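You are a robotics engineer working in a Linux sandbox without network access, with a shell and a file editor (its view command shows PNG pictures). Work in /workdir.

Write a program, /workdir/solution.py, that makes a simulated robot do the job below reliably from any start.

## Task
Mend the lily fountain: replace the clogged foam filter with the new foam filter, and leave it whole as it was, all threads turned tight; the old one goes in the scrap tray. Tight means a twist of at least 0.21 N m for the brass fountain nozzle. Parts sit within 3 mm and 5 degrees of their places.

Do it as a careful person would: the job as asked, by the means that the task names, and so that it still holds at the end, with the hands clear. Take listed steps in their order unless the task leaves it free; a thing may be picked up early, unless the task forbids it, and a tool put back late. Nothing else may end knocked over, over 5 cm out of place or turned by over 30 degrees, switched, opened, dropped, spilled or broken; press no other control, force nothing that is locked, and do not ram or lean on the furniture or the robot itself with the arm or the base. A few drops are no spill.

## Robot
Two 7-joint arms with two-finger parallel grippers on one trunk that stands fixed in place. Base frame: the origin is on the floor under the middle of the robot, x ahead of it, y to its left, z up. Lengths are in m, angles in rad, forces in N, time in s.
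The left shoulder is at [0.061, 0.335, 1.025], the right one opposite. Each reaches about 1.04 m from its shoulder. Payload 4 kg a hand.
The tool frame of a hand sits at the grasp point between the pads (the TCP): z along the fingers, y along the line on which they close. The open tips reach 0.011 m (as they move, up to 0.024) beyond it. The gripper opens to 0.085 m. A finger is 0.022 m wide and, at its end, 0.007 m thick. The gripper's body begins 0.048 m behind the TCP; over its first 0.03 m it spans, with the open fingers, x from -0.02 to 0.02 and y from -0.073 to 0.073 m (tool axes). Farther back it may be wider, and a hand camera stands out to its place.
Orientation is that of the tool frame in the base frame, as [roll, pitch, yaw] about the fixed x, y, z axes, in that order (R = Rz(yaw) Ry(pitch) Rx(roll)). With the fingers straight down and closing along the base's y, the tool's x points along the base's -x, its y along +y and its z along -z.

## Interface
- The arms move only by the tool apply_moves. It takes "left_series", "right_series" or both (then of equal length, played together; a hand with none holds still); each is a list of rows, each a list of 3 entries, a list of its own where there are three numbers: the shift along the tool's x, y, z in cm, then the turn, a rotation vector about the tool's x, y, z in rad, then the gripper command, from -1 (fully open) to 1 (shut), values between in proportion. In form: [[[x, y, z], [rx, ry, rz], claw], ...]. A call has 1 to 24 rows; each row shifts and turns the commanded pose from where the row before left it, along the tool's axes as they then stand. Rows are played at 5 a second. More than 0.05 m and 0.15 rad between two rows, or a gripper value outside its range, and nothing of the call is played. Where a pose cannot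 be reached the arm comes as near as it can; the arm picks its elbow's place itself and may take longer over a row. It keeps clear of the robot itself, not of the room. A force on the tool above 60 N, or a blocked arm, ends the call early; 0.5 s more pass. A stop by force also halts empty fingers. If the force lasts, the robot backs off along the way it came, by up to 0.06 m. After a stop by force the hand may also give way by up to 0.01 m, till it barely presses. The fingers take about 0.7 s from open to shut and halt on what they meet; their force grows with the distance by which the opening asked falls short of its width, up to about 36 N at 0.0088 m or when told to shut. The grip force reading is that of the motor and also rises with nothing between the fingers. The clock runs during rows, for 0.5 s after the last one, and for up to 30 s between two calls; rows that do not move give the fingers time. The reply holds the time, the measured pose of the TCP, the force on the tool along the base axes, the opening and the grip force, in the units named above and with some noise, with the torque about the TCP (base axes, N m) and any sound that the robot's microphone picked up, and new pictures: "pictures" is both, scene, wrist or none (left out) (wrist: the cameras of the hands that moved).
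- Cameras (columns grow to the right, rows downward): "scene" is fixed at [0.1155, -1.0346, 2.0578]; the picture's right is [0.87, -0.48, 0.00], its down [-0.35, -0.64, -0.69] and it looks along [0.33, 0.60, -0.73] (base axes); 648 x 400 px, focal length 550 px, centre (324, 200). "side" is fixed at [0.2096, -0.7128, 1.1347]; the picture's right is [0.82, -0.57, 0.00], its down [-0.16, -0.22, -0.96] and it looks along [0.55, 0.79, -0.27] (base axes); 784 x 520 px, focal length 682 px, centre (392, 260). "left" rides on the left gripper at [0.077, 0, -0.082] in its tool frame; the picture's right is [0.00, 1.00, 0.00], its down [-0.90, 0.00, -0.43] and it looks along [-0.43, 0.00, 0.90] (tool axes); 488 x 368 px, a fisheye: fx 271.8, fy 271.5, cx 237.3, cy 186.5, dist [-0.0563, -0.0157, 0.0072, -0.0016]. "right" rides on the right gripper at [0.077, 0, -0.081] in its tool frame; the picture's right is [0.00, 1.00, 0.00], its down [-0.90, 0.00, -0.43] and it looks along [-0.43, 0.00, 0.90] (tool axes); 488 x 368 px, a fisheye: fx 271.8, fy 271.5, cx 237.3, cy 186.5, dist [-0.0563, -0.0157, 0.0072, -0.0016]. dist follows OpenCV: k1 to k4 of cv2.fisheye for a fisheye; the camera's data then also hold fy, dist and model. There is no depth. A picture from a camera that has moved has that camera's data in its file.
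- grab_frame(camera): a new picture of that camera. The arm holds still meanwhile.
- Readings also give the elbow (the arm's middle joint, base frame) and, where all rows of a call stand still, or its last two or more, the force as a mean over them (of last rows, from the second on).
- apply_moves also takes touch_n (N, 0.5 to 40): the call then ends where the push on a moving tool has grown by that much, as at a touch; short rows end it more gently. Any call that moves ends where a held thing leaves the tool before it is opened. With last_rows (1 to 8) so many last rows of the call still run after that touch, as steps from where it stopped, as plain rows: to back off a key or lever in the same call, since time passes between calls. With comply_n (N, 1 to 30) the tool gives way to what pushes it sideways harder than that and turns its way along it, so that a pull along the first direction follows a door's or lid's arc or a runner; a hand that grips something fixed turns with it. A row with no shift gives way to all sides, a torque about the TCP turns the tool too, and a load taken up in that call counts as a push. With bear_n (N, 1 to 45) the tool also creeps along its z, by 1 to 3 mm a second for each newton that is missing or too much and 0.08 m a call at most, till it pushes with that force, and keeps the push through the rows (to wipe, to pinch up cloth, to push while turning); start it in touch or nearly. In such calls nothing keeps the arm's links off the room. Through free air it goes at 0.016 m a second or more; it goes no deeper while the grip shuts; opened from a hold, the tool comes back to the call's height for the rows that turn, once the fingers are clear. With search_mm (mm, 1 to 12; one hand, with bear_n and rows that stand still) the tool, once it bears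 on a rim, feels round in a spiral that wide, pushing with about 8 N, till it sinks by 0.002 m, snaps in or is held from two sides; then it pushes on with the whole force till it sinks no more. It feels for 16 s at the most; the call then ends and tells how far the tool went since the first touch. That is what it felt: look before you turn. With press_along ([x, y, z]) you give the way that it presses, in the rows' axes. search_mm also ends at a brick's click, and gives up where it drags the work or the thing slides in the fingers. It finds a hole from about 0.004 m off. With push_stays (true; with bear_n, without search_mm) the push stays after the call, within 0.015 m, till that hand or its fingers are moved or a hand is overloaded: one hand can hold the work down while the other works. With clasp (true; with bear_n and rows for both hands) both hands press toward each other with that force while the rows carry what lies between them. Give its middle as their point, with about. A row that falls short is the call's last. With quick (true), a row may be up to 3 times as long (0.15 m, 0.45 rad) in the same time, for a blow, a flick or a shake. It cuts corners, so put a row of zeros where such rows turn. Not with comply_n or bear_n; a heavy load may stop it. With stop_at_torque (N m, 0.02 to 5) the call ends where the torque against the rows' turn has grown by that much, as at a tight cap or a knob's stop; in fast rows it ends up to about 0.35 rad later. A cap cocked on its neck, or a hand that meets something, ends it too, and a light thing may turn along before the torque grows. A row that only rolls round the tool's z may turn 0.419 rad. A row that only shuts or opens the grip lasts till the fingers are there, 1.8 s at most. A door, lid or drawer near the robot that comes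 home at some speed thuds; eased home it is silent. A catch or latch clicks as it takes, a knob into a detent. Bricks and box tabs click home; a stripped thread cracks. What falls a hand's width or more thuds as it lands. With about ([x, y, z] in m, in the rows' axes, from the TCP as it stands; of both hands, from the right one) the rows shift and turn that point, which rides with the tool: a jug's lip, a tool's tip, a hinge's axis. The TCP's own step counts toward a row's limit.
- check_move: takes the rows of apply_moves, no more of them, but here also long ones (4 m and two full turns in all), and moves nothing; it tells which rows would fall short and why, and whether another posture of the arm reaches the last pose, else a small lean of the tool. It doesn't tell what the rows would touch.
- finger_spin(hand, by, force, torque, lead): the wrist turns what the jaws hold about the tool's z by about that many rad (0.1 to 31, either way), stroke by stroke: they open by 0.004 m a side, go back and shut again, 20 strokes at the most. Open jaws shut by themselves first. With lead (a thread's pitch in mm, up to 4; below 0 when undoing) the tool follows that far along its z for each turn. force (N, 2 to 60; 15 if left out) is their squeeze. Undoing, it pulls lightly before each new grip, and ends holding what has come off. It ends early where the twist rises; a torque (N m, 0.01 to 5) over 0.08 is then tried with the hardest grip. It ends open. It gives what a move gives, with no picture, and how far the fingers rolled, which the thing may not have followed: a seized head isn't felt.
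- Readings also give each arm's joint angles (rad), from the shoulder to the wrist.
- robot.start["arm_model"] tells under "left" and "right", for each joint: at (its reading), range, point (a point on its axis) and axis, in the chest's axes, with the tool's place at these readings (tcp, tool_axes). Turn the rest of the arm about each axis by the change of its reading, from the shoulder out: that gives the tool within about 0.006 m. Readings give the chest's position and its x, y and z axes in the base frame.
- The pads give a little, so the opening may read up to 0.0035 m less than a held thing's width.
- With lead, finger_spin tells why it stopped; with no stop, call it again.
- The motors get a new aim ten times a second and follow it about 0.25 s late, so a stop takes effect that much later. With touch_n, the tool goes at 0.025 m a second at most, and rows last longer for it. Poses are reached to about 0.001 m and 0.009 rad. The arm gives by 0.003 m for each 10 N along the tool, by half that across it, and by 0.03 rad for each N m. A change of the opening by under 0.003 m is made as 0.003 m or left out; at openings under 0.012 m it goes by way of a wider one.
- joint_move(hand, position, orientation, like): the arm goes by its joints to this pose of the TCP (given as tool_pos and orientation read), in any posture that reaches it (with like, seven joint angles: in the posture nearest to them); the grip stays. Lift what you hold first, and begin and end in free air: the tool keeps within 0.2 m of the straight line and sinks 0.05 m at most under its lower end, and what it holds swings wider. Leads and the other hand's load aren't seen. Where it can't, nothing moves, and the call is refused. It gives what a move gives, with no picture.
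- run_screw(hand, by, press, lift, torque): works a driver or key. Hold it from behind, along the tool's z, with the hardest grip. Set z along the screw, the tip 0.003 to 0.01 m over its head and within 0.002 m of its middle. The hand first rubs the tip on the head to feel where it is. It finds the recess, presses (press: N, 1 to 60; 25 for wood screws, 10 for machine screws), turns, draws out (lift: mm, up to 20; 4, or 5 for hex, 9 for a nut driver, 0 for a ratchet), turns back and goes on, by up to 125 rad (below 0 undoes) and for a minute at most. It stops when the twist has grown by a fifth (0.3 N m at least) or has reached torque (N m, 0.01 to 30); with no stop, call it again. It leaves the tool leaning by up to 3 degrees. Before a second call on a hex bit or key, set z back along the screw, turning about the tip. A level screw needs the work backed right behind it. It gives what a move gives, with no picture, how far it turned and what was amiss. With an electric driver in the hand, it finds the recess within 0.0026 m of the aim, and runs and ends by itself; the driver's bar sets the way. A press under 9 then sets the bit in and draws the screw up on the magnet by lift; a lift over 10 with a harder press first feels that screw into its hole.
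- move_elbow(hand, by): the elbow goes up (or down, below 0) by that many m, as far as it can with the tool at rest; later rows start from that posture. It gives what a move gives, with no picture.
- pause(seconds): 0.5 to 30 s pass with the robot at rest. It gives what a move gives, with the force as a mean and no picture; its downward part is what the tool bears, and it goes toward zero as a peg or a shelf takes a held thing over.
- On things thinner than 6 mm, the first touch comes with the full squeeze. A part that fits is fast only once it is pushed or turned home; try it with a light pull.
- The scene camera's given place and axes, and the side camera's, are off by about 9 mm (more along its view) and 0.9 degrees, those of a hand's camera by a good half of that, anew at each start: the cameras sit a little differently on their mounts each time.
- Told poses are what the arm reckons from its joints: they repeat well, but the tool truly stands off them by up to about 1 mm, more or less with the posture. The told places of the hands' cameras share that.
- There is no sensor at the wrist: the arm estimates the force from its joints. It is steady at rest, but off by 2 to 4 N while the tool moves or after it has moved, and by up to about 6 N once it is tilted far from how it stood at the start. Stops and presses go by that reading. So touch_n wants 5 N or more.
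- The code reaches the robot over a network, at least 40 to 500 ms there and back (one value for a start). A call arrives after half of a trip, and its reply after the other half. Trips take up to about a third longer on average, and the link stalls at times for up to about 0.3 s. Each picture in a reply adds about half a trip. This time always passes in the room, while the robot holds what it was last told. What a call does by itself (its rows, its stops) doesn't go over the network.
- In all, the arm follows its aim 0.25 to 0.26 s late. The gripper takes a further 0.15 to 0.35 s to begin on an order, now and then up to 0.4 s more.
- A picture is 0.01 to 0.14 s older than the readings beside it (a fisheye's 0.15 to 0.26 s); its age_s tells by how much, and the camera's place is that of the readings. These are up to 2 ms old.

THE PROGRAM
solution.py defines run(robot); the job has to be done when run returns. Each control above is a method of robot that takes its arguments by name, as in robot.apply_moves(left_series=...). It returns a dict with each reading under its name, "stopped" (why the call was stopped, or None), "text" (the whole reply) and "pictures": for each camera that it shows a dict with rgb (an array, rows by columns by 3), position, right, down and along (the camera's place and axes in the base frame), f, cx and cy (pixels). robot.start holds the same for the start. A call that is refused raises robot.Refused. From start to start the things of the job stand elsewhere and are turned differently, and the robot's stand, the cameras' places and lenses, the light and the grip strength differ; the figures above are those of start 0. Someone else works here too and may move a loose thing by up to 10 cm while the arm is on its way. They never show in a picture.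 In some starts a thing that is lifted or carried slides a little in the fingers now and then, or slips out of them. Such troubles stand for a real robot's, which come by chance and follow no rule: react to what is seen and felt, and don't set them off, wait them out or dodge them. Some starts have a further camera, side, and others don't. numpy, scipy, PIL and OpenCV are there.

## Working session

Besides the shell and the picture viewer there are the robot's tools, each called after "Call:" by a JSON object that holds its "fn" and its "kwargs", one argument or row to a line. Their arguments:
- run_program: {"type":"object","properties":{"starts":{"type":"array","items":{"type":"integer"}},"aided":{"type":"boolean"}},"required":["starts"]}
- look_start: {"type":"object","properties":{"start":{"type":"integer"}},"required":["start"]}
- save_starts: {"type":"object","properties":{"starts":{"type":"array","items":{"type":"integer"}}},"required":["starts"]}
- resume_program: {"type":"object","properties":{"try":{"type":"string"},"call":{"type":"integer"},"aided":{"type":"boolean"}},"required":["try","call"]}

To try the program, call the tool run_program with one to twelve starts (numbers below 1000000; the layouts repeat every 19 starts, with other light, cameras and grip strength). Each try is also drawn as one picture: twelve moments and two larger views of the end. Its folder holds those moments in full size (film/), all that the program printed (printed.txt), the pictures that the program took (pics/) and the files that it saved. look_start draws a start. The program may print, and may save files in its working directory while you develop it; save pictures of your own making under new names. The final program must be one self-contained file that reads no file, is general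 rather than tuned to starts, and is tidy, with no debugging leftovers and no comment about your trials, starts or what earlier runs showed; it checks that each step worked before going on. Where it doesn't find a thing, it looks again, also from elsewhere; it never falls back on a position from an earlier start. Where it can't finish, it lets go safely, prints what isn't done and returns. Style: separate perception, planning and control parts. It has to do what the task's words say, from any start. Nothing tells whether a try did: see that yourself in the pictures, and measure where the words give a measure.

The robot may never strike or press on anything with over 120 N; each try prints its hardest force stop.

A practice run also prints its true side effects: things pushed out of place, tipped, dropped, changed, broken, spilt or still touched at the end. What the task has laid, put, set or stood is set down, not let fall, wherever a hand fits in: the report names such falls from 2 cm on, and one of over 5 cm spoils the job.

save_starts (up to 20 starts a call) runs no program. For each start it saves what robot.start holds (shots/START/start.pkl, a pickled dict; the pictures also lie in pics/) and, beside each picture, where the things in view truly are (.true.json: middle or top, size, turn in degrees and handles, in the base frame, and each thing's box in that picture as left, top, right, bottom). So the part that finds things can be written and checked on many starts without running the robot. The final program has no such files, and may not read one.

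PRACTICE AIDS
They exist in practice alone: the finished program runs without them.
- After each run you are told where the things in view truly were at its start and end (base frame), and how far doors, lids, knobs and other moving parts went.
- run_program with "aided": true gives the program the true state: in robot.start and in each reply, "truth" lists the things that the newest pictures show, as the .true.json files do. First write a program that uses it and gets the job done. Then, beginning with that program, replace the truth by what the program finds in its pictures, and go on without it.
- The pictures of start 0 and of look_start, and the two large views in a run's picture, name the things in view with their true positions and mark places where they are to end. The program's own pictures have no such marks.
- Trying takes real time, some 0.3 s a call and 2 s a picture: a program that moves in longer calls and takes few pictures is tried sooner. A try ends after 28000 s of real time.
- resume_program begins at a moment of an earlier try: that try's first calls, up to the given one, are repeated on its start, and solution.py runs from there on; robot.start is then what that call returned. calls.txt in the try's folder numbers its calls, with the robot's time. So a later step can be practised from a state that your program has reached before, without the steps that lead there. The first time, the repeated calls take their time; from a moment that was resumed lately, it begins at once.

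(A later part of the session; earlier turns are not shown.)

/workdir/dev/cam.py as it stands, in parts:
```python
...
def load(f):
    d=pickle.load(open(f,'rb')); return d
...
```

```bash
cd /workdir; cat dev/arm0.py dev/aided1.py
```

```text
import numpy as np, cv2, math, time, pickle, os
from scipy.spatial.transform import Rotation as Rot
UP=np.array([0,0,1.])
def rot(v): return Rot.from_rotvec(v).as_matrix()
def rotvec(R): return Rot.from_matrix(R).as_rotvec()
def hand_R(az,tilt=0.): return rot(az*UP)@rot([0,-tilt,0])@np.diag([-1.,1.,-1.])
class Arm:
    def __init__(s,robot,h,shared):
        s.r=robot; s.h=h; s.sh=shared; s.claw=-1.; s.resync()
    def g(s,k): return s.sh['last'][s.h+'_'+k]
    @property
    def p(s): return np.array(s.g('tool_pos'))
    @property
    def R(s): return Rot.from_euler('xyz',s.g('orientation')).as_matrix()
    def resync(s): s.ap,s.aR=s.p,s.R
    def take(s,rep):
        s.sh['last']=rep
        for t in rep.get('truth',[]) or []: s.sh['truth'][t['name']]=t
        return rep
    def rows(s,p0,R0,p1,R1,step,astep):
        rv=rotvec(R0.T@R1); n=max(1,int(math.ceil(max(np.linalg.norm(p1-p0)/step,np.linalg.norm(rv)/astep))))
        return [[((R0@rot(rv*i/n)).T@(p1-p0)/n*100).tolist(),(rv/n).tolist(),s.claw] for i in range(n)]
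    def play(s,rows,**kw):
        for i in range(0,len(rows),24):
            rep=s.take(s.r.apply_moves(**{s.h+'_series':rows[i:i+24]},**kw))
            if rep['stopped']: break
        return rep
    def go(s,p1,R1=None,step=0.035,astep=0.13,tag='go',**kw):
        p1=np.array(p1,float); R1=s.aR if R1 is None else R1; p0=s.ap
        rep=s.play(s.rows(p0,s.aR,p1,R1,step,astep),**kw)
        s.ap,s.aR=p1,R1
        err=s.p-p1
        if rep['stopped']:
            d=p1-p0; s.ap=p0+d*np.clip((s.p-p0)@d/max(d@d,1e-12),0,1)
        if np.linalg.norm(s.p-s.ap)>0.005 or np.linalg.norm(rotvec(s.R.T@s.aR))>0.04: s.resync()
        print(f"{rep['time_s']:.0f} {tag}",s.h[0],np.round(p1,4),'err',np.round(err*1000,1),'%.1f'%np.degrees(np.linalg.norm(rotvec(s.R.T@R1))),'F',s.g('contact_force'),'w',s.g('gripper_width'),s.g('grip_force'),'q',np.round(s.g('joint angles'),1),(rep['stopped'] or '')[:130])
        return rep
    def settle(s,tol=0.0006,n=4):
        for k in range(n):
            e=s.ap-s.p; e[2]=0
            if np.linalg.norm(e)<tol: break
            s.play([[(s.aR.T@e*100*0.8).tolist(),[0,0,0],s.claw]])
        print('  settle',k,np.round((s.p-s.ap)*1000,1))
    def grip(s,w):
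        s.claw=float(np.clip(1-2*w/0.085,-1,1)); rep=s.play([[[0,0,0],[0,0,0],s.claw]])
        print(f"{rep['time_s']:.0f} grip",w,'w',s.g('gripper_width'),'f',s.g('grip_force'),'F',s.g('contact_force'),'T',s.g('torque'),rep['stopped'] or '')
        return rep
    def roll(s,a,step=0.41,dz=0,**kw):
        n=int(math.ceil(abs(a)/step)); rep=s.play([[[0,0,dz*100/n],[0,0,a/n],s.claw]]*n,**kw)
        got=rotvec((s.aR@rot([0,0,a])).T@s.R)[2]
        s.aR=s.aR@rot([0,0,a+(got if rep['stopped'] else 0)]); s.ap=s.ap+s.aR[:,2]*dz
        print(f"{rep['time_s']:.0f} roll",round(a,2),'miss',round(got,2),s.p,'F',s.g('contact_force'),'T',s.g('torque'),'q7',s.g('joint angles')[6],(rep['stopped'] or '')[:200],[l for l in rep['text'].split('\n') if 'sound' in l or 'hear' in l])
        return rep
    def snap(s,cam=None,name=''):
        cam=cam or s.h; rep=s.r.grab_frame(camera=cam); s.sh['n']+=1
        for t in rep.get('truth',[]) or []: s.sh['truth'][t['name']]=t
        pickle.dump(dict(pic=rep['pictures'][cam],rep={k:v for k,v in s.sh['last'].items() if k not in('pictures','text')},truth=rep.get('truth')),open(f"snap_{s.sh['n']:03d}_{name}_{cam}.pkl",'wb'))
        return rep.get('truth',[])
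    def tr(s,*names):
        for n,t in s.sh['truth'].items():
            if any(k in n for k in names) and 'centre' in t: print('   T',n,t['centre'],t['yaw'],t.get('tilt'),'in tool',np.round(s.R.T@(np.array(t['centre'])-s.p)*1000,0))
def setup(robot):
    sh=dict(last=robot.start,truth={t['name']:t for t in robot.start.get('truth',[]) or []},n=0)
    return Arm(robot,'left',sh),Arm(robot,'right',sh),sh
def brief(r,h='left'):
    o='right' if h=='left' else 'left'
    print([l for l in r['text'].split('\n') if not l.startswith((o,'chest',h+'_elbow',h+'_joint'))], r['stopped'])
SH=np.array([0.061,0.335,0]); TILT=0.75; TZ=0.74; TIP=0.911
# name: (key, seat z, radius, tcp height above foot, back-off, open, shut)
P={'small':('small lily',0.859,0.047,0.040,0.005,0.05,0.015),'large':('large lily',0.814,0.069,0.044,0.005,0.05,0.015),
   'cover':('pump cover',0.756,0.036,0.062,0.006,0.054,0.02),'old':('clogged',0.756,0.028,0.025,0.004,0.07,0.048),'new':('new foam',0.756,0.028,0.025,0.004,0.07,0.052),
   'nozzle':('nozzle',0.899,0.015,0.0245,0,0.05,0.015)}
def azof(xy): return math.atan2(xy[1]-SH[1],xy[0]-SH[0])
def dirv(a): return np.array([math.cos(a),math.sin(a),0])
def segd(p,a,b):
    d=b-a; t=np.clip((p-a)@d/(d@d),0,1); return np.linalg.norm(p-a-t*d)
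UNDER=np.array([(0.0,0.035,0.02,-0.022),(0.0,-0.035,0.02,-0.022),(0.035,0.045,0.03,0.01),(0.035,-0.045,0.03,0.01),(0.122,0,0.025,-0.006),(0.08,0,0.045,0.035),(0.155,0,0.055,0.04)])
def discs(n,q):
    return {'large':[(q,0.069,0.764),(q,0.014,0.785)],'small':[(q,0.047,0.764),(q,0.014,0.78)],'cover':[(q,0.036,0.798)],'nozzle':[(q,0.014,0.774)],'new':[(q,0.028,0.764)],
      'basin':[(q,0.101,0.786),(q,0.069,0.84),(q,0.047,0.93)]}[n]
def clear(q,z,a,obs):
    e=dirv(a); n=dirv(a+math.pi/2); m=1
    for bk,sd,r,h in UNDER:
        for p,rp,top in obs:
            m=min(m,max(np.linalg.norm(q-bk*e+sd*n-p)-r-rp,1.5*(z+h-top)))
    return m
def bestaz(n,q,obs):
    best=None
    for rel in (0.45,0.6,0.3,0.75,0.9,1.05):
        m=clear(q,TZ+P[n][3],azof(q)+rel,obs)
        if m>0.015: return azof(q)+rel
    return None
EDGES={(0.623,-0.029):0.46,(0.634,0.161):0.46,(0.732,0.145):0.51,(0.712,0.135):0.51,(0.579,0.007):0.41,(0.562,0.024):0.41,(0.719,0.105):0.46,(0.581,0.164):0.41,(0.535,0.113):0.36,(0.692,0.1):0.46,(0.655,0.171):0.41,(0.582,0.135):0.46,(0.58,0.153):0.41,(0.599,0.169):0.41,(0.58,0.045):0.41,(0.571,0.135):0.41,(0.499,0.042):0.37,(0.575,0.163):0.36,(0.56,0.197):0.36}
def plan(c,f,edge):
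    edge=EDGES[(round(c[0],3),round(c[1],3))]
    at={'basin':c,'new':f}; order=['nozzle','small','large','cover']; RAD={k:v[2] for k,v in P.items()}; RAD['basin']=0.101; RAD['nozzle']=0.035
    def obs(names): return [d for k in names if k in at for d in discs(k,at[k])]
    def azs():
        out={}
        for i,k in enumerate(order):
            if k in at and k!='nozzle': out[k]=bestaz(k,at[k],obs(['basin','new']+order[:i]))
        out['new']=bestaz('new',f,obs(['basin']+order)) if np.linalg.norm(f-c)>0.205 else (azof(f)+0.3 if clear(f,0.765,azof(f)+0.3,obs(order))>0.015 else None)
        return out
    for n in ['large','small','cover','nozzle']:
        r=RAD[n]
        C=[np.array([x,y,0]) for x in np.arange(edge+r+0.025,c[0]+0.14-r,0.01) for y in np.arange(c[1],0.64,0.01)]
        C=[q for q in C if all(np.linalg.norm(q-p)>r+RAD[k]+0.025 for k,p in at.items()) and (n!='nozzle' or np.linalg.norm(q-SH)<0.66)]
        for q in sorted(C,key=lambda q:np.linalg.norm(q-c)):
            at[n]=q
            if None not in azs().values() and clear(c,0.78,azof(c)+0.45,obs(order+['new']))>0.015: break
        else: raise RuntimeError('no room '+n)
    return at,azs()
def job(robot):
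    a,b,sh=setup(robot); t0=time.time()
    def T(n): return next(t for k,t in sh['truth'].items() if P[n][0] in k)
    def xy(n): return np.array([*T(n)['centre'][:2],0])
    c=np.array([*sh['truth']['fountain basin']['centre'][:2],0]); f=xy('new')
    park,paz=plan(c,f,min(c[0]-0.12,f[0]-0.06)); print(park)
    az=azof(c)+0.45
    b.go([0.33,-0.40,1.12],step=0.045)
    def pose(n,p,z,az,off=np.zeros(3)):
        R=hand_R(az,0 if n=='nozzle' else TILT); return p+(z+P[n][3])*UP-P[n][4]*dirv(az)-off,R
    near=c-0.09*dirv(azof(c))
    a.go(near+1.04*UP,hand_R(az,0.35)); a.snap(name='cal')
    a.go(near+0.99*UP,hand_R(az+1.3,0.1)); a.snap(name='cal')
    a.go(near+0.07*dirv(az)+0.99*UP,hand_R(az,0.6)); a.snap(name='cal')
    a.go(near+0.96*UP,hand_R(az,0)); a.snap(name='cal')
    a.go(near+0.935*UP); a.go(c+0.935*UP); a.grip(0.04); a.go(c+0.9235*UP,step=0.01)
    a.roll(2.7-a.g('joint angles')[6]); a.settle(); a.snap(name='nozzle_on')
    for k in range(6):
        a.grip(0.0)
        if k==0: a.snap(name='nozzle_ref')
        a.roll(-5.4); a.tr('nozzle')
        if k>=2:
            z=a.p[2]; keep=a.ap; r=a.go(a.ap+0.006*UP,step=0.002,touch_n=7,tag='pull')
            if a.p[2]-z>0.004: break
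            a.resync(); a.go(keep)
        a.grip(0.036); a.roll(5.4); a.go(a.ap+0.001*UP)
    a.go(c+0.942*UP,step=0.01); a.snap(name='nozzle_held'); a.tr('nozzle')
    def held(n,tag):
        a.snap(name=n+'_'+tag); a.tr(P[n][0])
        if a.g('gripper_width')<0.022: raise RuntimeError('lost '+n)
    def lost(r,n):
        if r['stopped'] and 'force' not in r['stopped']:
            brief(r); robot.pause(seconds=1); a.snap(name='lost'); a.snap('scene','lost'); a.snap('side','lost'); a.tr(P[n][0]); raise RuntimeError('lost '+n)
    def put(n,q,z,az,R=None):
        p,R0=pose(n,q,z,az); R=R0 if R is None else R
        lost(a.go([p[0],p[1],a.ap[2]],R),n); lost(a.go(p+0.012*UP),n); held(n,'low')
        a.go(p-0.008*UP,step=0.004,touch_n=5,tag='set'); a.grip(P[n][5]); a.snap(name=n+'_put'); a.tr(P[n][0])
        a.go(a.ap+0.06*UP); a.snap(name=n+'_left'); a.tr(P[n][0])
    def pick(n,z,az,onpipe=False):
        a.grip(P[n][5])
        q=c if onpipe else xy(n); p,R=pose(n,q,z,az)
        hi=0.955 if n!='nozzle' else 0.93
        a.go([a.ap[0],a.ap[1],max(hi,a.ap[2])],step=0.045); a.go([p[0],p[1],hi],R,step=0.045)
        if onpipe: a.snap(name=n+'_high')
        for k in range(3):
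            a.go(p+0.06*UP,R); a.snap(name=n+'_hover')
            if onpipe or np.linalg.norm(xy(n)-q)<0.003: break
            print('MOVED',n,q,xy(n)); q=xy(n); p,R=pose(n,q,z,az)
        a.go(p,step=0.02); a.snap(name=n+'_at'); a.tr(P[n][0])
        if not onpipe and np.linalg.norm(xy(n)-q)>0.004:
            print('MOVED LATE',n,q,xy(n)); a.go(p+0.06*UP); return pick(n,z,az)
        a.grip(P[n][6]); held(n,'ref' if onpipe else 'grip')
        lost(a.go([p[0],p[1],0.922+P[n][3] if n!='nozzle' else 0.93],step=0.02,tag='lift'),n)
        if onpipe: held(n,'top')
    def insert(n):
        p,R=pose(n,c,0.917,az) ; 
        if n=='nozzle': R=a.aR; lost(a.go(near+0.942*UP),n)
        lost(a.go(p,R),n); held(n,'pre')
        off=xy(n)-c; p=p-off; a.go(p); a.settle()
        end=p+(P[n][1]-0.917)*UP
        r=a.go(end-0.004*UP,step=0.005,touch_n=6,tag='insert'); a.snap(name=n+'_in'); a.tr(P[n][0])
        left=a.p[2]-end[2]
        if left>(0.003 if n!='nozzle' else 0.006):
            print('SEARCH',left)
            r=a.play([[[0,0,0],[0,0,0],a.claw]]*4,bear_n=6,search_mm=4,press_along=(a.aR.T@-UP).tolist()); brief(r); a.resync(); a.snap(name=n+'_in'); a.tr(P[n][0])
            end[:2]=a.p[:2]; a.go(end-0.004*UP,step=0.005,touch_n=8,tag='insert')
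    Rn=a.aR
    lost(a.go(near+0.942*UP),'nozzle'); a.roll(2.0-a.g('joint angles')[6]); put('nozzle',park['nozzle'],TZ,0,hand_R(azof(park['nozzle'])+0.8))
    for n in ['small','large','cover']:
        pick(n,P[n][1],az,True); put(n,park[n],TZ,paz[n])
    pick('old',0.756,az,True)
    tray=np.array([*sh['truth']['scrap']['top'][:2],0]); put('old',tray,0.744,azof(tray)+0.3)
    for n in ['new','cover','large','small']:
        pick(n,TZ,paz[n]); insert(n); a.grip(P[n][5]); a.snap(name=n+'_done'); a.tr(P[n][0]); a.go([a.ap[0],a.ap[1],0.955])
    a.go(near+0.96*UP)
    pick('nozzle',TZ,azof(xy('nozzle'))+0.8); a.roll(-2.6-a.g('joint angles')[6]); insert('nozzle')
    for k in range(7):
        r=a.roll(5.3,stop_at_torque=0.25,dz=0.001)
        if r['stopped'] and k>=3: break
        a.grip(0.036); a.roll(-2.6-a.g('joint angles')[6]); a.grip(0.0)
    a.snap(name='tight'); a.tr('nozzle','small')
    for k in range(2):
        a.grip(0.036); a.roll(-0.6); a.grip(0.0); a.roll(0.3,step=0.05); a.snap(name='tight'); a.tr('nozzle','small')
    a.grip(0.06); a.go(a.ap+0.012*UP); a.go(near+0.94*UP); a.go(near+1.0*UP); a.snap(name='end'); a.snap('side','end'); a.tr('')
    print('real',time.time()-t0)

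def run(robot):
    import sys,traceback
    out=sys.stdout; sys.stdout=open('log.txt','w',buffering=1); msg='done'
    try: job(robot)
    except Exception as e: traceback.print_exc(file=sys.stdout); msg=repr(e)
    sys.stdout=out; print(msg)
```

```bash
cd /workdir; cat dev/e8.py; python3 -c "
import pickle,numpy as np
d=pickle.load(open('runs/011_start0/reach.pkl','rb'))
print(len(d))
for x in d[:3]: print(x)
seen=set()
for x in d:
    t=x[-1]['text'] if isinstance(x[-1],dict) else str(x[-1])
    import re
    k=re.sub(r'[-0-9.]+','#',t)
    if k not in seen: seen.add(k); print(x[:-1],x[-1])
" | cut -c1-900 | head -60
```

```text
def run(robot):
    import io,contextlib
    a,b,sh=setup(robot); SHL=np.array([0.061,0.335,0])
    def azof(p): return math.atan2(p[1]-SHL[1],p[0]-SHL[0])
    with contextlib.redirect_stdout(io.StringIO()):
        b.go([0.33,-0.40,1.12],step=0.045)
        for y in (0.45,0.12,-0.18):
            p=np.array([0.425,y,1.10]); a.go(p,hand_R(azof(p)+0.5 if y>0 else -0.25,0.2),step=0.045); time.sleep(0.3); a.snap(name='over')
    c=sh['truth']['fountain basin']['centre']
    if abs(c[1]+0.029)>0.001: return
    p0=np.array([0.55,0.3,0.96]); az0=0.45; a.go(p0,hand_R(az0,0)); out=[]; rng=np.random.default_rng(0)
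    for k in range(420):
        p=np.array([rng.uniform(0.4,0.95),rng.uniform(-0.3,0.65),0.77]); rel=rng.uniform(-1.2,6.3) if k%2 else rng.uniform(-1.2,2.0); tilt=rng.choice([0,0.75,0.75,0.75,-0.85,0.4,-0.4]); az=azof(p)+rel
        W=p-0.31*hand_R(az,tilt)[:,2]; d=np.linalg.norm(W-[0.061,0.335,1.025])
        if d>0.76: continue
        hi=np.array([p[0],p[1],0.88]); n=14
        poses=[(p0+(hi-p0)*t,hand_R(az0+(az-az0)*t,tilt*t)) for t in np.linspace(0,1,n+1)]+[(p,hand_R(az,tilt))]
        rows=[[(R0.T@(p1-q0)*100).tolist(),rotvec(R0.T@R1).tolist(),-1] for (q0,R0),(p1,R1) in zip(poses,poses[1:])]
        r=robot.check_move(left_series=rows); out.append((p,rel,tilt,d,r))
    pickle.dump(out,open('reach.pkl','wb'))
268
(array([0.40150618, 0.51453406, 0.77      ]), -0.9481081852090173, np.float64(0.4), np.float64(0.3308748651910435), {'stopped': None, 'text': 'every row is in reach', 'every row is in reach': '', 'truth': [{'name': 'fountain basin', 'centre': [0.623, -0.029, 0.826], 'size': [0.202, 0.202, 0.171], 'yaw': -83.0, 'tilt': 0, 'foot_top_z': [0.74, 0.911]}, {'name': 'new foam filter', 'centre': [0.694, 0.31, 0.752], 'size': [0.056, 0.056, 0.024], 'yaw': -90.0, 'tilt': 0, 'foot_top_z': [0.74, 0.764]}, {'name': 'pump cover', 'centre': [0.623, -0.029, 0.785], 'size': [0.07, 0.07, 0.058], 'yaw': -83.0, 'tilt': 0, 'foot_top_z': [0.756, 0.814]}, {'name': 'large lily dish', 'centre': [0.623, -0.029, 0.836], 'size': [0.136, 0.136, 0.045], 'yaw': -83.0, 'tilt': 0, 'foot_top_z': [0.814, 0.859]}, {'name': 'small lily dish', 'centre': [0.623, -0.029, 0.879], 'size': [0.092, 0.092, 0.04], 'yaw': -83.0, 'til
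(array([0.56484154, 0.10155286, 0.77      ]), -0.9876024664090277, np.float64(0.75), np.float64(0.4738817434683841), {'stopped': None, 'text': 'left hand would fall short: row 13, 14, 15 (row 13: joint 7 at its end (1 is at the shoulder); short by 0.013 m and 0.122 rad; another posture of the arm reaches the last pose)', 'left hand would fall short': 'row 13, 14, 15 (row 13: joint 7 at its end (1 is at the shoulder); short by 0.013 m and 0.122 rad; another posture of the arm reaches the last pose)', 'truth': [{'name': 'fountain basin', 'centre': [0.623, -0.029, 0.826], 'size': [0.202, 0.202, 0.171], 'yaw': -83.0, 'tilt': 0, 'foot_top_z': [0.74, 0.911]}, {'name': 'new foam filter', 'centre': [0.694, 0.31, 0.752], 'size': [0.056, 0.056, 0.024], 'yaw': -90.0, 'tilt': 0, 'foot_top_z': [0.74, 0.764]}, {'name': 'pump cover', 'centre': [0.623, -0.029, 0.785], 'size': [0.07, 0.07, 0.058], 'yaw':
(array([0.4683558 , 0.33709319, 0.77      ]), 0.8710064370376005, np.float64(0.75), np.float64(0.3170314960661971), {'stopped': None, 'text': 'every row is in reach', 'every row is in reach': '', 'truth': [{'name': 'fountain basin', 'centre': [0.623, -0.029, 0.826], 'size': [0.202, 0.202, 0.171], 'yaw': -83.0, 'tilt': 0, 'foot_top_z': [0.74, 0.911]}, {'name': 'new foam filter', 'centre': [0.694, 0.31, 0.752], 'size': [0.056, 0.056, 0.024], 'yaw': -90.0, 'tilt': 0, 'foot_top_z': [0.74, 0.764]}, {'name': 'pump cover', 'centre': [0.623, -0.029, 0.785], 'size': [0.07, 0.07, 0.058], 'yaw': -83.0, 'tilt': 0, 'foot_top_z': [0.756, 0.814]}, {'name': 'large lily dish', 'centre': [0.623, -0.029, 0.836], 'size': [0.136, 0.136, 0.045], 'yaw': -83.0, 'tilt': 0, 'foot_top_z': [0.814, 0.859]}, {'name': 'small lily dish', 'centre': [0.623, -0.029, 0.879], 'size': [0.092, 0.092, 0.04], 'yaw': -83.0, 'til
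(array([0.40150618, 0.51453406, 0.77      ]), -0.9481081852090173, np.float64(0.4), np.float64(0.3308748651910435)) {'stopped': None, 'text': 'every row is in reach', 'every row is in reach': '', 'truth': [{'name': 'fountain basin', 'centre': [0.623, -0.029, 0.826], 'size': [0.202, 0.202, 0.171], 'yaw': -83.0, 'tilt': 0, 'foot_top_z': [0.74, 0.911]}, {'name': 'new foam filter', 'centre': [0.694, 0.31, 0.752], 'size': [0.056, 0.056, 0.024], 'yaw': -90.0, 'tilt': 0, 'foot_top_z': [0.74, 0.764]}, {'name': 'pump cover', 'centre': [0.623, -0.029, 0.785], 'size': [0.07, 0.07, 0.058], 'yaw': -83.0, 'tilt': 0, 'foot_top_z': [0.756, 0.814]}, {'name': 'large lily dish', 'centre': [0.623, -0.029, 0.836], 'size': [0.136, 0.136, 0.045], 'yaw': -83.0, 'tilt': 0, 'foot_top_z': [0.814, 0.859]}, {'name': 'small lily dish', 'centre': [0.623, -0.029, 0.879], 'size': [0.092, 0.092, 0.04], 'yaw': -83.0, 'til
(array([0.56484154, 0.10155286, 0.77      ]), -0.9876024664090277, np.float64(0.75), np.float64(0.4738817434683841)) {'stopped': None, 'text': 'left hand would fall short: row 13, 14, 15 (row 13: joint 7 at its end (1 is at the shoulder); short by 0.013 m and 0.122 rad; another posture of the arm reaches the last pose)', 'left hand would fall short': 'row 13, 14, 15 (row 13: joint 7 at its end (1 is at the shoulder); short by 0.013 m and 0.122 rad; another posture of the arm reaches the last pose)', 'truth': [{'name': 'fountain basin', 'centre': [0.623, -0.029, 0.826], 'size': [0.202, 0.202, 0.171], 'yaw': -83.0, 'tilt': 0, 'foot_top_z': [0.74, 0.911]}, {'name': 'new foam filter', 'centre': [0.694, 0.31, 0.752], 'size': [0.056, 0.056, 0.024], 'yaw': -90.0, 'tilt': 0, 'foot_top_z': [0.74, 0.764]}, {'name': 'pump cover', 'centre': [0.623, -0.029, 0.785], 'size': [0.07, 0.07, 0.058], 'yaw':
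(array([ 0.62250351, -0.11141261,  0.77      ]), -0.5193521578565857, np.float64(0.0), np.float64(0.7194410401180107)) {'stopped': None, 'text': 'left hand would fall short: row 12, 13, 14, 15 (row 12: joint 7 at its end (1 is at the shoulder); short by 0.007 m and 0.017 rad; another posture of the arm reaches the last pose)', 'left hand would fall short': 'row 12, 13, 14, 15 (row 12: joint 7 at its end (1 is at the shoulder); short by 0.007 m and 0.017 rad; another posture of the arm reaches the last pose)', 'truth': [{'name': 'fountain basin', 'centre': [0.623, -0.029, 0.826], 'size': [0.202, 0.202, 0.171], 'yaw': -83.0, 'tilt': 0, 'foot_top_z': [0.74, 0.911]}, {'name': 'new foam filter', 'centre': [0.694, 0.31, 0.752], 'size': [0.056, 0.056, 0.024], 'yaw': -90.0, 'tilt': 0, 'foot_top_z': [0.74, 0.764]}, {'name': 'pump cover', 'centre': [0.623, -0.029, 0.785], 'size': [0.07, 0.07, 0.05
(array([0.80260341, 0.28365458, 0.77      ]), -0.9872597616485921, np.float64(0.0), np.float64(0.7454106021937491)) {'stopped': None, 'text': 'left hand would fall short: row 9, 10, 11, 12, 13, 14, 15 (row 9: joint 7 at its end (1 is at the shoulder); short by 0.008 m and 0.052 rad; no clear posture reaches the last pose from here; it does with the tool turned by [0.122, -0.227, 0.0] rad about the base axes)', 'left hand would fall short': 'row 9, 10, 11, 12, 13, 14, 15 (row 9: joint 7 at its end (1 is at the shoulder); short by 0.008 m and 0.052 rad; no clear posture reaches the last pose from here; it does with the tool turned by [0.122, -0.227, 0.0] rad about the base axes)', 'truth': [{'name': 'fountain basin', 'centre': [0.623, -0.029, 0.826], 'size': [0.202, 0.202, 0.171], 'yaw': -83.0, 'tilt': 0, 'foot_top_z': [0.74, 0.911]}, {'name': 'new foam filter', 'centre': [0.694, 0.31, 0.7
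(array([0.72236769, 0.22638598, 0.77      ]), 4.8728308193458325, np.float64(0.75), np.float64(0.6703722798998584)) {'stopped': None, 'text': 'left hand would fall short: row 8, 9, 10, 11, 12, 13, 14 (row 8: joint 6 at its end (1 is at the shoulder); short by 0.006 m and 0.105 rad; another posture of the arm reaches the last pose)', 'left hand would fall short': 'row 8, 9, 10, 11, 12, 13, 14 (row 8: joint 6 at its end (1 is at the shoulder); short by 0.006 m and 0.105 rad; another posture of the arm reaches the last pose)', 'truth': [{'name': 'fountain basin', 'centre': [0.623, -0.029, 0.826], 'size': [0.202, 0.202, 0.171], 'yaw': -83.0, 'tilt': 0, 'foot_top_z': [0.74, 0.911]}, {'name': 'new foam filter', 'centre': [0.694, 0.31, 0.752], 'size': [0.056, 0.056, 0.024], 'yaw': -90.0, 'tilt': 0, 'foot_top_z': [0.74, 0.764]}, {'name': 'pump cover', 'centre': [0.623, -0.029, 0.785], 'size': [0
(array([0.74457855, 0.61112376, 0.77      ]), 1.5705330831876065, np.float64(0.4), np.float64(0.7476512361060107)) {'stopped': None, 'text': 'left hand would fall short: row 14, 15 (row 14: joint 4 at its end (1 is at the shoulder); short by 0.024 m and 0.105 rad; no clear posture reaches the last pose from here; it does with the tool turned by [0.087, -0.227, -0.105] rad about the base axes)', 'left hand would fall short': 'row 14, 15 (row 14: joint 4 at its end (1 is at the shoulder); short by 0.024 m and 0.105 rad; no clear posture reaches the last pose from here; it does with the tool turned by [0.087, -0.227, -0.105] rad about the base axes)', 'truth': [{'name': 'fountain basin', 'centre': [0.623, -0.029, 0.826], 'size': [0.202, 0.202, 0.171], 'yaw': -83.0, 'tilt': 0, 'foot_top_z': [0.74, 0.911]}, {'name': 'new foam filter', 'centre': [0.694, 0.31, 0.752], 'size': [0.056, 0.056, 0.0
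(array([0.4489146 , 0.63284556, 0.77      ]), 3.085467003418308, np.float64(0.75), np.float64(0.700712620737095)) {'stopped': None, 'text': 'left hand would fall short: row 14 (row 14: joint 6 at its end (1 is at the shoulder); short by 0.012 m and 0.122 rad; another posture of the arm reaches the last pose)', 'left hand would fall short': 'row 14 (row 14: joint 6 at its end (1 is at the shoulder); short by 0.012 m and 0.122 rad; another posture of the arm reaches the last pose)', 'truth': [{'name': 'fountain basin', 'centre': [0.623, -0.029, 0.826], 'size': [0.202, 0.202, 0.171], 'yaw': -83.0, 'tilt': 0, 'foot_top_z': [0.74, 0.911]}, {'name': 'new foam filter', 'centre': [0.694, 0.31, 0.752], 'size': [0.056, 0.056, 0.024], 'yaw': -90.0, 'tilt': 0, 'foot_top_z': [0.74, 0.764]}, {'name': 'pump cover', 'centre': [0.623, -0.029, 0.785], 'size': [0.07, 0.07, 0.058], 'yaw': -83.0, 'tilt': 0, 
(array([0.49747471, 0.0686634 , 0.77      ]), -0.9987344049440917, np.float64(-0.85), np.float64(0.6687028622649532)) {'stopped': None, 'text': 'left hand would fall short: row 10, 11, 12, 13, 14, 15 (row 10: joint 6, 7 at its end (1 is at the shoulder); short by 0.009 m and 0.087 rad; another posture of the arm reaches the last pose)', 'left hand would fall short': 'row 10, 11, 12, 13, 14, 15 (row 10: joint 6, 7 at its end (1 is at the shoulder); short by 0.009 m and 0.087 rad; another posture of the arm reaches the last pose)', 'truth': [{'name': 'fountain basin', 'centre': [0.623, -0.029, 0.826], 'size': [0.202, 0.202, 0.171], 'yaw': -83.0, 'tilt': 0, 'foot_top_z': [0.74, 0.911]}, {'name': 'new foam filter', 'centre': [0.694, 0.31, 0.752], 'size': [0.056, 0.056, 0.024], 'yaw': -90.0, 'tilt': 0, 'foot_top_z': [0.74, 0.764]}, {'name': 'pump cover', 'centre': [0.623, -0.029, 0.785], 'siz
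(array([0.78708217, 0.48004793, 0.77      ]), 1.9418506331897405, np.float64(0.0), np.float64(0.7424683328191658)) {'stopped': None, 'text': 'left hand would fall short: row 13, 14, 15 (row 13: joint 4 at its end (1 is at the shoulder); short by 0.009 m and 0.052 rad; no clear posture reaches the last pose from here; it does with the tool turned by [0.14, -0.227, 0.0] rad about the base axes)', 'left hand would fall short': 'row 13, 14, 15 (row 13: joint 4 at its end (1 is at the shoulder); short by 0.009 m and 0.052 rad; no clear posture reaches the last pose from here; it does with the tool turned by [0.14, -0.227, 0.0] rad about the base axes)', 'truth': [{'name': 'fountain basin', 'centre': [0.623, -0.029, 0.826], 'size': [0.202, 0.202, 0.171], 'yaw': -83.0, 'tilt': 0, 'foot_top_z': [0.74, 0.911]}, {'name': 'new foam filter', 'centre': [0.694, 0.31, 0.752], 'size': [0.056, 0.056, 0.0
(array([0.82220875, 0.24215055, 0.77      ]), -0.89969550901342, np.float64(0.75), np.float64(0.6572473243377074)) {'stopped': None, 'text': 'left hand would fall short: row 11, 12, 13, 14, 15 (row 11: joint 7 at its end (1 is at the shoulder); short by 0.008 m and 0.052 rad; another posture of the arm reaches the last pose)', 'left hand would fall short': 'row 11, 12, 13, 14, 15 (row 11: joint 7 at its end (1 is at the shoulder); short by 0.008 m and 0.052 rad; another posture of the arm reaches the last pose)', 'truth': [{'name': 'fountain basin', 'centre': [0.623, -0.029, 0.826], 'size': [0.202, 0.202, 0.171], 'yaw': -83.0, 'tilt': 0, 'foot_top_z': [0.74, 0.911]}, {'name': 'new foam filter', 'centre': [0.694, 0.31, 0.752], 'size': [0.056, 0.056, 0.024], 'yaw': -90.0, 'tilt': 0, 'foot_top_z': [0.74, 0.764]}, {'name': 'pump cover', 'centre': [0.623, -0.029, 0.785], 'size': [0.07, 0.07,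 
(array([0.63305559, 0.25698534, 0.77      ]), -0.8073898874365649, np.float64(0.75), np.float64(0.45834720761133746)) {'stopped': None, 'text': 'left hand would fall short: row 14, 15 (row 14: joint 7 at its end (1 is at the shoulder); short by 0.007 m and 0.087 rad; another posture of the arm reaches the last pose)', 'left hand would fall short': 'row 14, 15 (row 14: joint 7 at its end (1 is at the shoulder); short by 0.007 m and 0.087 rad; another posture of the arm reaches the last pose)', 'truth': [{'name': 'fountain basin', 'centre': [0.623, -0.029, 0.826], 'size': [0.202, 0.202, 0.171], 'yaw': -83.0, 'tilt': 0, 'foot_top_z': [0.74, 0.911]}, {'name': 'new foam filter', 'centre': [0.694, 0.31, 0.752], 'size': [0.056, 0.056, 0.024], 'yaw': -90.0, 'tilt': 0, 'foot_top_z': [0.74, 0.764]}, {'name': 'pump cover', 'centre': [0.623, -0.029, 0.785], 'size': [0.07, 0.07, 0.058], 'yaw': -83.0,
(array([0.88231309, 0.54999207, 0.77      ]), -0.8380080374857851, np.float64(0.75), np.float64(0.7254017753494477)) {'stopped': None, 'text': 'left hand would fall short: row 10, 11, 12, 13, 14, 15 (row 10: joint 7 at its end (1 is at the shoulder); short by 0.004 m and 0.017 rad; another posture of the arm reaches the last pose)', 'left hand would fall short': 'row 10, 11, 12, 13, 14, 15 (row 10: joint 7 at its end (1 is at the shoulder); short by 0.004 m and 0.017 rad; another posture of the arm reaches the last pose)', 'truth': [{'name': 'fountain basin', 'centre': [0.623, -0.029, 0.826], 'size': [0.202, 0.202, 0.171], 'yaw': -83.0, 'tilt': 0, 'foot_top_z': [0.74, 0.911]}, {'name': 'new foam filter', 'centre': [0.694, 0.31, 0.752], 'size': [0.056, 0.056, 0.024], 'yaw': -90.0, 'tilt': 0, 'foot_top_z': [0.74, 0.764]}, {'name': 'pump cover', 'centre': [0.623, -0.029, 0.785], 'size': [0.
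(array([0.61222572, 0.28061573, 0.77      ]), 3.7810639256137915, np.float64(0.75), np.float64(0.7349062569351743)) {'stopped': None, 'text': 'left hand would fall short: row 11, 12, 13, 14, 15 (row 11: joint 6 at its end (1 is at the shoulder); short by 0.004 m and 0.105 rad; no clear posture reaches the last pose from here; it does with the tool turned by [0.14, -0.227, 0.0] rad about the base axes)', 'left hand would fall short': 'row 11, 12, 13, 14, 15 (row 11: joint 6 at its end (1 is at the shoulder); short by 0.004 m and 0.105 rad; no clear posture reaches the last pose from here; it does with the tool turned by [0.14, -0.227, 0.0] rad about the base axes)', 'truth': [{'name': 'fountain basin', 'centre': [0.623, -0.029, 0.826], 'size': [0.202, 0.202, 0.171], 'yaw': -83.0, 'tilt': 0, 'foot_top_z': [0.74, 0.911]}, {'name': 'new foam filter', 'centre': [0.694, 0.31, 0.752], 'size': [
(array([0.46340342, 0.33574354, 0.77      ]), -1.150511071644714, np.float64(-0.85), np.float64(0.5433130716557668)) {'stopped': None, 'text': 'left hand would fall short: row 13, 14, 15 (row 13: joint 6, 7 at its end (1 is at the shoulder); short by 0.007 m and 0.14 rad; another posture of the arm reaches the last pose)', 'left hand would fall short': 'row 13, 14, 15 (row 13: joint 6, 7 at its end (1 is at the shoulder); short by 0.007 m and 0.14 rad; another posture of the arm reaches the last pose)', 'truth': [{'name': 'fountain basin', 'centre': [0.623, -0.029, 0.826], 'size': [0.202, 0.202, 0.171], 'yaw': -83.0, 'tilt': 0, 'foot_top_z': [0.74, 0.911]}, {'name': 'new foam filter', 'centre': [0.694, 0.31, 0.752], 'size': [0.056, 0.056, 0.024], 'yaw': -90.0, 'tilt': 0, 'foot_top_z': [0.74, 0.764]}, {'name': 'pump cover', 'centre': [0.623, -0.029, 0.785], 'size': [0.07, 0.07, 0.058], 'y
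(array([0.55055214, 0.591125  , 0.77      ]), -1.1192551804651696, np.float64(-0.85), np.float64(0.6887232928176147)) {'stopped': None, 'text': 'left hand would fall short: row 9, 10, 11, 12, 13, 14, 15 (row 9: joint 6, 7 at its end (1 is at the shoulder); short by 0.015 m and 0.07 rad; another posture of the arm reaches the last pose)', 'left hand would fall short': 'row 9, 10, 11, 12, 13, 14, 15 (row 9: joint 6, 7 at its end (1 is at the shoulder); short by 0.015 m and 0.07 rad; another posture of the arm reaches the last pose)', 'truth': [{'name': 'fountain basin', 'centre': [0.623, -0.029, 0.826], 'size': [0.202, 0.202, 0.171], 'yaw': -83.0, 'tilt': 0, 'foot_top_z': [0.74, 0.911]}, {'name': 'new foam filter', 'centre': [0.694, 0.31, 0.752], 'size': [0.056, 0.056, 0.024], 'yaw': -90.0, 'tilt': 0, 'foot_top_z': [0.74, 0.764]}, {'name': 'pump cover', 'centre': [0.623, -0.029, 0.785], 's
(array([0.56262799, 0.26577711, 0.77      ]), -0.061575474459542257, np.float64(-0.85), np.float64(0.7406933148984377)) {'stopped': None, 'text': 'left hand would fall short: row 12, 13, 14, 15 (row 12: joint 6, 7 at its end (1 is at the shoulder); short by 0.006 m and 0.087 rad; no clear posture reaches the last pose from here; it does with the tool turned by [-0.052, -0.262, 0.0] rad about the base axes)', 'left hand would fall short': 'row 12, 13, 14, 15 (row 12: joint 6, 7 at its end (1 is at the shoulder); short by 0.006 m and 0.087 rad; no clear posture reaches the last pose from here; it does with the tool turned by [-0.052, -0.262, 0.0] rad about the base axes)', 'truth': [{'name': 'fountain basin', 'centre': [0.623, -0.029, 0.826], 'size': [0.202, 0.202, 0.171], 'yaw': -83.0, 'tilt': 0, 'foot_top_z': [0.74, 0.911]}, {'name': 'new foam filter', 'centre': [0.694, 0.31, 0.752], 'si
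(array([ 0.47153877, -0.18084024,  0.77      ]), 1.7090302811177767, np.float64(0.75), np.float64(0.7200486061536755)) {'stopped': None, 'text': 'left hand would fall short: row 14, 15 (row 14: the arm would meet the other arm; short by 0.023 m and 0.035 rad; another posture of the arm reaches the last pose)', 'left hand would fall short': 'row 14, 15 (row 14: the arm would meet the other arm; short by 0.023 m and 0.035 rad; another posture of the arm reaches the last pose)', 'truth': [{'name': 'fountain basin', 'centre': [0.623, -0.029, 0.826], 'size': [0.202, 0.202, 0.171], 'yaw': -83.0, 'tilt': 0, 'foot_top_z': [0.74, 0.911]}, {'name': 'new foam filter', 'centre': [0.694, 0.31, 0.752], 'size': [0.056, 0.056, 0.024], 'yaw': -90.0, 'tilt': 0, 'foot_top_z': [0.74, 0.764]}, {'name': 'pump cover', 'centre': [0.623, -0.029, 0.785], 'size': [0.07, 0.07, 0.058], 'yaw': -83.0, 'tilt': 0, 'foot
(array([0.65107479, 0.2693417 , 0.77      ]), -1.1094848820781524, np.float64(0.0), np.float64(0.5962585642202801)) {'stopped': None, 'text': 'left hand would fall short: row 11, 12, 13, 14, 15 (row 11: joint 6, 7 at its end (1 is at the shoulder); short by 0.006 m and 0.07 rad; another posture of the arm reaches the last pose)', 'left hand would fall short': 'row 11, 12, 13, 14, 15 (row 11: joint 6, 7 at its end (1 is at the shoulder); short by 0.006 m and 0.07 rad; another posture of the arm reaches the last pose)', 'truth': [{'name': 'fountain basin', 'centre': [0.623, -0.029, 0.826], 'size': [0.202, 0.202, 0.171], 'yaw': -83.0, 'tilt': 0, 'foot_top_z': [0.74, 0.911]}, {'name': 'new foam filter', 'centre': [0.694, 0.31, 0.752], 'size': [0.056, 0.056, 0.024], 'yaw': -90.0, 'tilt': 0, 'foot_top_z': [0.74, 0.764]}, {'name': 'pump cover', 'centre': [0.623, -0.029, 0.785], 'size': [0.07, 0
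(array([0.77891689, 0.35148372, 0.77      ]), 4.586957913017909, np.float64(0.4), np.float64(0.7435534735408158)) {'stopped': None, 'text': 'left hand would fall short: row 9, 10, 11, 12, 13, 14, 15 (row 9: joint 4, 6 at its end (1 is at the shoulder); short by 0.003 m and 0.035 rad; no clear posture reaches the last pose from here; it does with the tool turned by [0.175, -0.192, 0.07] rad about the base axes)', 'left hand would fall short': 'row 9, 10, 11, 12, 13, 14, 15 (row 9: joint 4, 6 at its end (1 is at the shoulder); short by 0.003 m and 0.035 rad; no clear posture reaches the last pose from here; it does with the tool turned by [0.175, -0.192, 0.07] rad about the base axes)', 'truth': [{'name': 'fountain basin', 'centre': [0.623, -0.029, 0.826], 'size': [0.202, 0.202, 0.171], 'yaw': -83.0, 'tilt': 0, 'foot_top_z': [0.74, 0.911]}, {'name': 'new foam filter', 'centre': [0.694, 0.3
(array([0.42234224, 0.63381872, 0.77      ]), -0.9593686768436314, np.float64(-0.4), np.float64(0.5480441724203137)) {'stopped': None, 'text': 'left hand would fall short: row 14, 15 (row 14: joint 6, 7 at its end (1 is at the shoulder); short by 0.013 m and 0.035 rad; another posture of the arm reaches the last pose)', 'left hand would fall short': 'row 14, 15 (row 14: joint 6, 7 at its end (1 is at the shoulder); short by 0.013 m and 0.035 rad; another posture of the arm reaches the last pose)', 'truth': [{'name': 'fountain basin', 'centre': [0.623, -0.029, 0.826], 'size': [0.202, 0.202, 0.171], 'yaw': -83.0, 'tilt': 0, 'foot_top_z': [0.74, 0.911]}, {'name': 'new foam filter', 'centre': [0.694, 0.31, 0.752], 'size': [0.056, 0.056, 0.024], 'yaw': -90.0, 'tilt': 0, 'foot_top_z': [0.74, 0.764]}, {'name': 'pump cover', 'centre': [0.623, -0.029, 0.785], 'size': [0.07, 0.07, 0.058], 'yaw': -
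(array([ 0.72103608, -0.20197626,  0.77      ]), 6.273037627793473, np.float64(0.75), np.float64(0.6402034838303332)) {'stopped': None, 'text': 'left hand would fall short: row 6, 7, 8, 9, 10, 11, 12, 13, 14, 15 (row 6: joint 6 at its end (1 is at the shoulder); short by 0.005 m and 0.035 rad; another posture of the arm reaches the last pose)', 'left hand would fall short': 'row 6, 7, 8, 9, 10, 11, 12, 13, 14, 15 (row 6: joint 6 at its end (1 is at the shoulder); short by 0.005 m and 0.035 rad; another posture of the arm reaches the last pose)', 'truth': [{'name': 'fountain basin', 'centre': [0.623, -0.029, 0.826], 'size': [0.202, 0.202, 0.171], 'yaw': -83.0, 'tilt': 0, 'foot_top_z': [0.74, 0.911]}, {'name': 'new foam filter', 'centre': [0.694, 0.31, 0.752], 'size': [0.056, 0.056, 0.024], 'yaw': -90.0, 'tilt': 0, 'foot_top_z': [0.74, 0.764]}, {'name': 'pump cover', 'centre': [0.623, -0.0
(array([0.80862993, 0.45064997, 0.77      ]), 6.0384809145896226, np.float64(0.0), np.float64(0.7585185733342427)) {'stopped': None, 'text': 'left hand would fall short: row 12, 13, 14, 15 (row 12: joint 4 at its end (1 is at the shoulder); short by 0.005 m and 0.07 rad; no clear posture reaches the last pose from here; it does with the tool turned by [-0.017, -0.262, 0.0] rad about the base axes)', 'left hand would fall short': 'row 12, 13, 14, 15 (row 12: joint 4 at its end (1 is at the shoulder); short by 0.005 m and 0.07 rad; no clear posture reaches the last pose from here; it does with the tool turned by [-0.017, -0.262, 0.0] rad about the base axes)', 'truth': [{'name': 'fountain basin', 'centre': [0.623, -0.029, 0.826], 'size': [0.202, 0.202, 0.171], 'yaw': -83.0, 'tilt': 0, 'foot_top_z': [0.74, 0.911]}, {'name': 'new foam filter', 'centre': [0.694, 0.31, 0.752], 'size': [0.056,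 
(array([0.90957166, 0.50490788, 0.77      ]), 6.078850061932235, np.float64(0.4), np.float64(0.74823092115074)) {'stopped': None, 'text': 'left hand would fall short: row 7, 8, 9, 10, 11, 12, 13, 14, 15 (row 7: joint 4 at its end (1 is at the shoulder); short by 0.025 m and 0.332 rad; no clear posture reaches the last pose from here; it does with the tool turned by [0.0, -0.262, 0.0] rad about the base axes)', 'left hand would fall short': 'row 7, 8, 9, 10, 11, 12, 13, 14, 15 (row 7: joint 4 at its end (1 is at the shoulder); short by 0.025 m and 0.332 rad; no clear posture reaches the last pose from here; it does with the tool turned by [0.0, -0.262, 0.0] rad about the base axes)', 'truth': [{'name': 'fountain basin', 'centre': [0.623, -0.029, 0.826], 'size': [0.202, 0.202, 0.171], 'yaw': -83.0, 'tilt': 0, 'foot_top_z': [0.74, 0.911]}, {'name': 'new foam filter', 'centre': [0.694, 0.31,
(array([0.92596273, 0.5452066 , 0.77      ]), 5.905792288986566, np.float64(0.75), np.float64(0.6986259377159387)) {'stopped': None, 'text': 'left hand would fall short: row 6, 7, 8, 9, 10, 11, 12, 13, 14, 15 (row 6: joint 4, 6 at its end (1 is at the shoulder); short by 0.021 m and 0.279 rad; another posture of the arm reaches the last pose)', 'left hand would fall short': 'row 6, 7, 8, 9, 10, 11, 12, 13, 14, 15 (row 6: joint 4, 6 at its end (1 is at the shoulder); short by 0.021 m and 0.279 rad; another posture of the arm reaches the last pose)', 'truth': [{'name': 'fountain basin', 'centre': [0.623, -0.029, 0.826], 'size': [0.202, 0.202, 0.171], 'yaw': -83.0, 'tilt': 0, 'foot_top_z': [0.74, 0.911]}, {'name': 'new foam filter', 'centre': [0.694, 0.31, 0.752], 'size': [0.056, 0.056, 0.024], 'yaw': -90.0, 'tilt': 0, 'foot_top_z': [0.74, 0.764]}, {'name': 'pump cover', 'centre': [0.623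, -
```

```bash
cd /workdir; cat dev/sheet.py; ls runs/011_start21 runs/009_start3 | head -90; python3 dev/sheet.py 3 1 runs/011_start{0,21,25}/snap_*over_left.pkl
```

```text
import sys,glob,pickle,numpy as np,cv2
def sheet(files,out='/tmp/a.png',cols=6,s=0.65):
    ims=[]
    for f in files:
        im=pickle.load(open(f,'rb'))['pic']['rgb']; im=cv2.resize(im,(int(488*s),int(368*s)),interpolation=cv2.INTER_AREA if s<1 else cv2.INTER_CUBIC).copy()
        cv2.putText(im,f.split('/')[-2][4:]+' '+f.split('snap_')[-1][:-9],(3,12),0,0.4,(255,255,0),1); ims.append(im)
    while len(ims)%cols: ims.append(ims[0]*0)
    cv2.imwrite(out,np.vstack([np.hstack(ims[i:i+cols]) for i in range(0,len(ims),cols)])[...,::-1])
if __name__=='__main__':
    sheet(sys.argv[3:],cols=int(sys.argv[1]),s=float(sys.argv[2]))
runs/009_start3:
calls.txt
film
film.png
log.txt
pics
printed.txt
snap_001_cal_left.pkl
snap_002_cal_left.pkl
snap_003_cal_left.pkl
snap_004_cal_left.pkl
snap_005_nozzle_on_left.pkl
snap_006_nozzle_ref_left.pkl
snap_007_nozzle_held_left.pkl
snap_008_nozzle_low_left.pkl
snap_009_nozzle_put_left.pkl
snap_010_nozzle_left_left.pkl
snap_011_small_high_left.pkl
snap_012_small_hover_left.pkl
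snap_013_small_at_left.pkl
snap_014_small_ref_left.pkl
snap_015_small_top_left.pkl
snap_016_small_low_left.pkl
snap_017_small_put_left.pkl
snap_018_small_left_left.pkl
snap_019_large_high_left.pkl
snap_020_large_hover_left.pkl
snap_021_large_at_left.pkl
snap_022_large_ref_left.pkl
snap_023_large_top_left.pkl
snap_024_large_low_left.pkl
snap_025_large_put_left.pkl
snap_026_large_left_left.pkl
snap_027_cover_high_left.pkl
snap_028_cover_hover_left.pkl
snap_029_cover_at_left.pkl
snap_030_cover_ref_left.pkl
snap_031_cover_top_left.pkl
snap_032_cover_low_left.pkl
snap_033_cover_put_left.pkl
snap_034_cover_left_left.pkl
snap_035_old_high_left.pkl
snap_036_old_hover_left.pkl
snap_037_old_at_left.pkl
snap_038_old_ref_left.pkl
snap_039_old_top_left.pkl
snap_040_old_low_left.pkl
snap_041_old_put_left.pkl
snap_042_old_left_left.pkl
snap_043_new_hover_left.pkl
snap_044_new_at_left.pkl
snap_045_new_grip_left.pkl
snap_046_new_pre_left.pkl
snap_047_new_in_left.pkl
snap_048_new_in_left.pkl
snap_049_new_done_left.pkl
snap_050_cover_hover_left.pkl
snap_051_cover_at_left.pkl
snap_052_cover_grip_left.pkl
snap_053_cover_pre_left.pkl
snap_054_cover_in_left.pkl
snap_055_cover_done_left.pkl
snap_056_large_hover_left.pkl
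snap_057_large_at_left.pkl
snap_058_large_grip_left.pkl
snap_059_large_pre_left.pkl
snap_060_large_in_left.pkl
snap_061_large_done_left.pkl
snap_062_small_hover_left.pkl
snap_063_small_at_left.pkl
snap_064_small_grip_left.pkl
snap_065_small_pre_left.pkl
snap_066_small_in_left.pkl
snap_067_small_in_left.pkl
snap_068_small_done_left.pkl
snap_069_nozzle_hover_left.pkl
snap_070_nozzle_at_left.pkl
snap_071_nozzle_grip_left.pkl
snap_072_nozzle_pre_left.pkl
snap_073_nozzle_in_left.pkl
snap_074_nozzle_in_left.pkl
snap_075_tight_left.pkl
snap_076_tight_left.pkl
snap_077_tight_left.pkl
snap_078_end_left.pkl
snap_079_end_side.pkl
solution.py

runs/011_start21:
calls.txt
```

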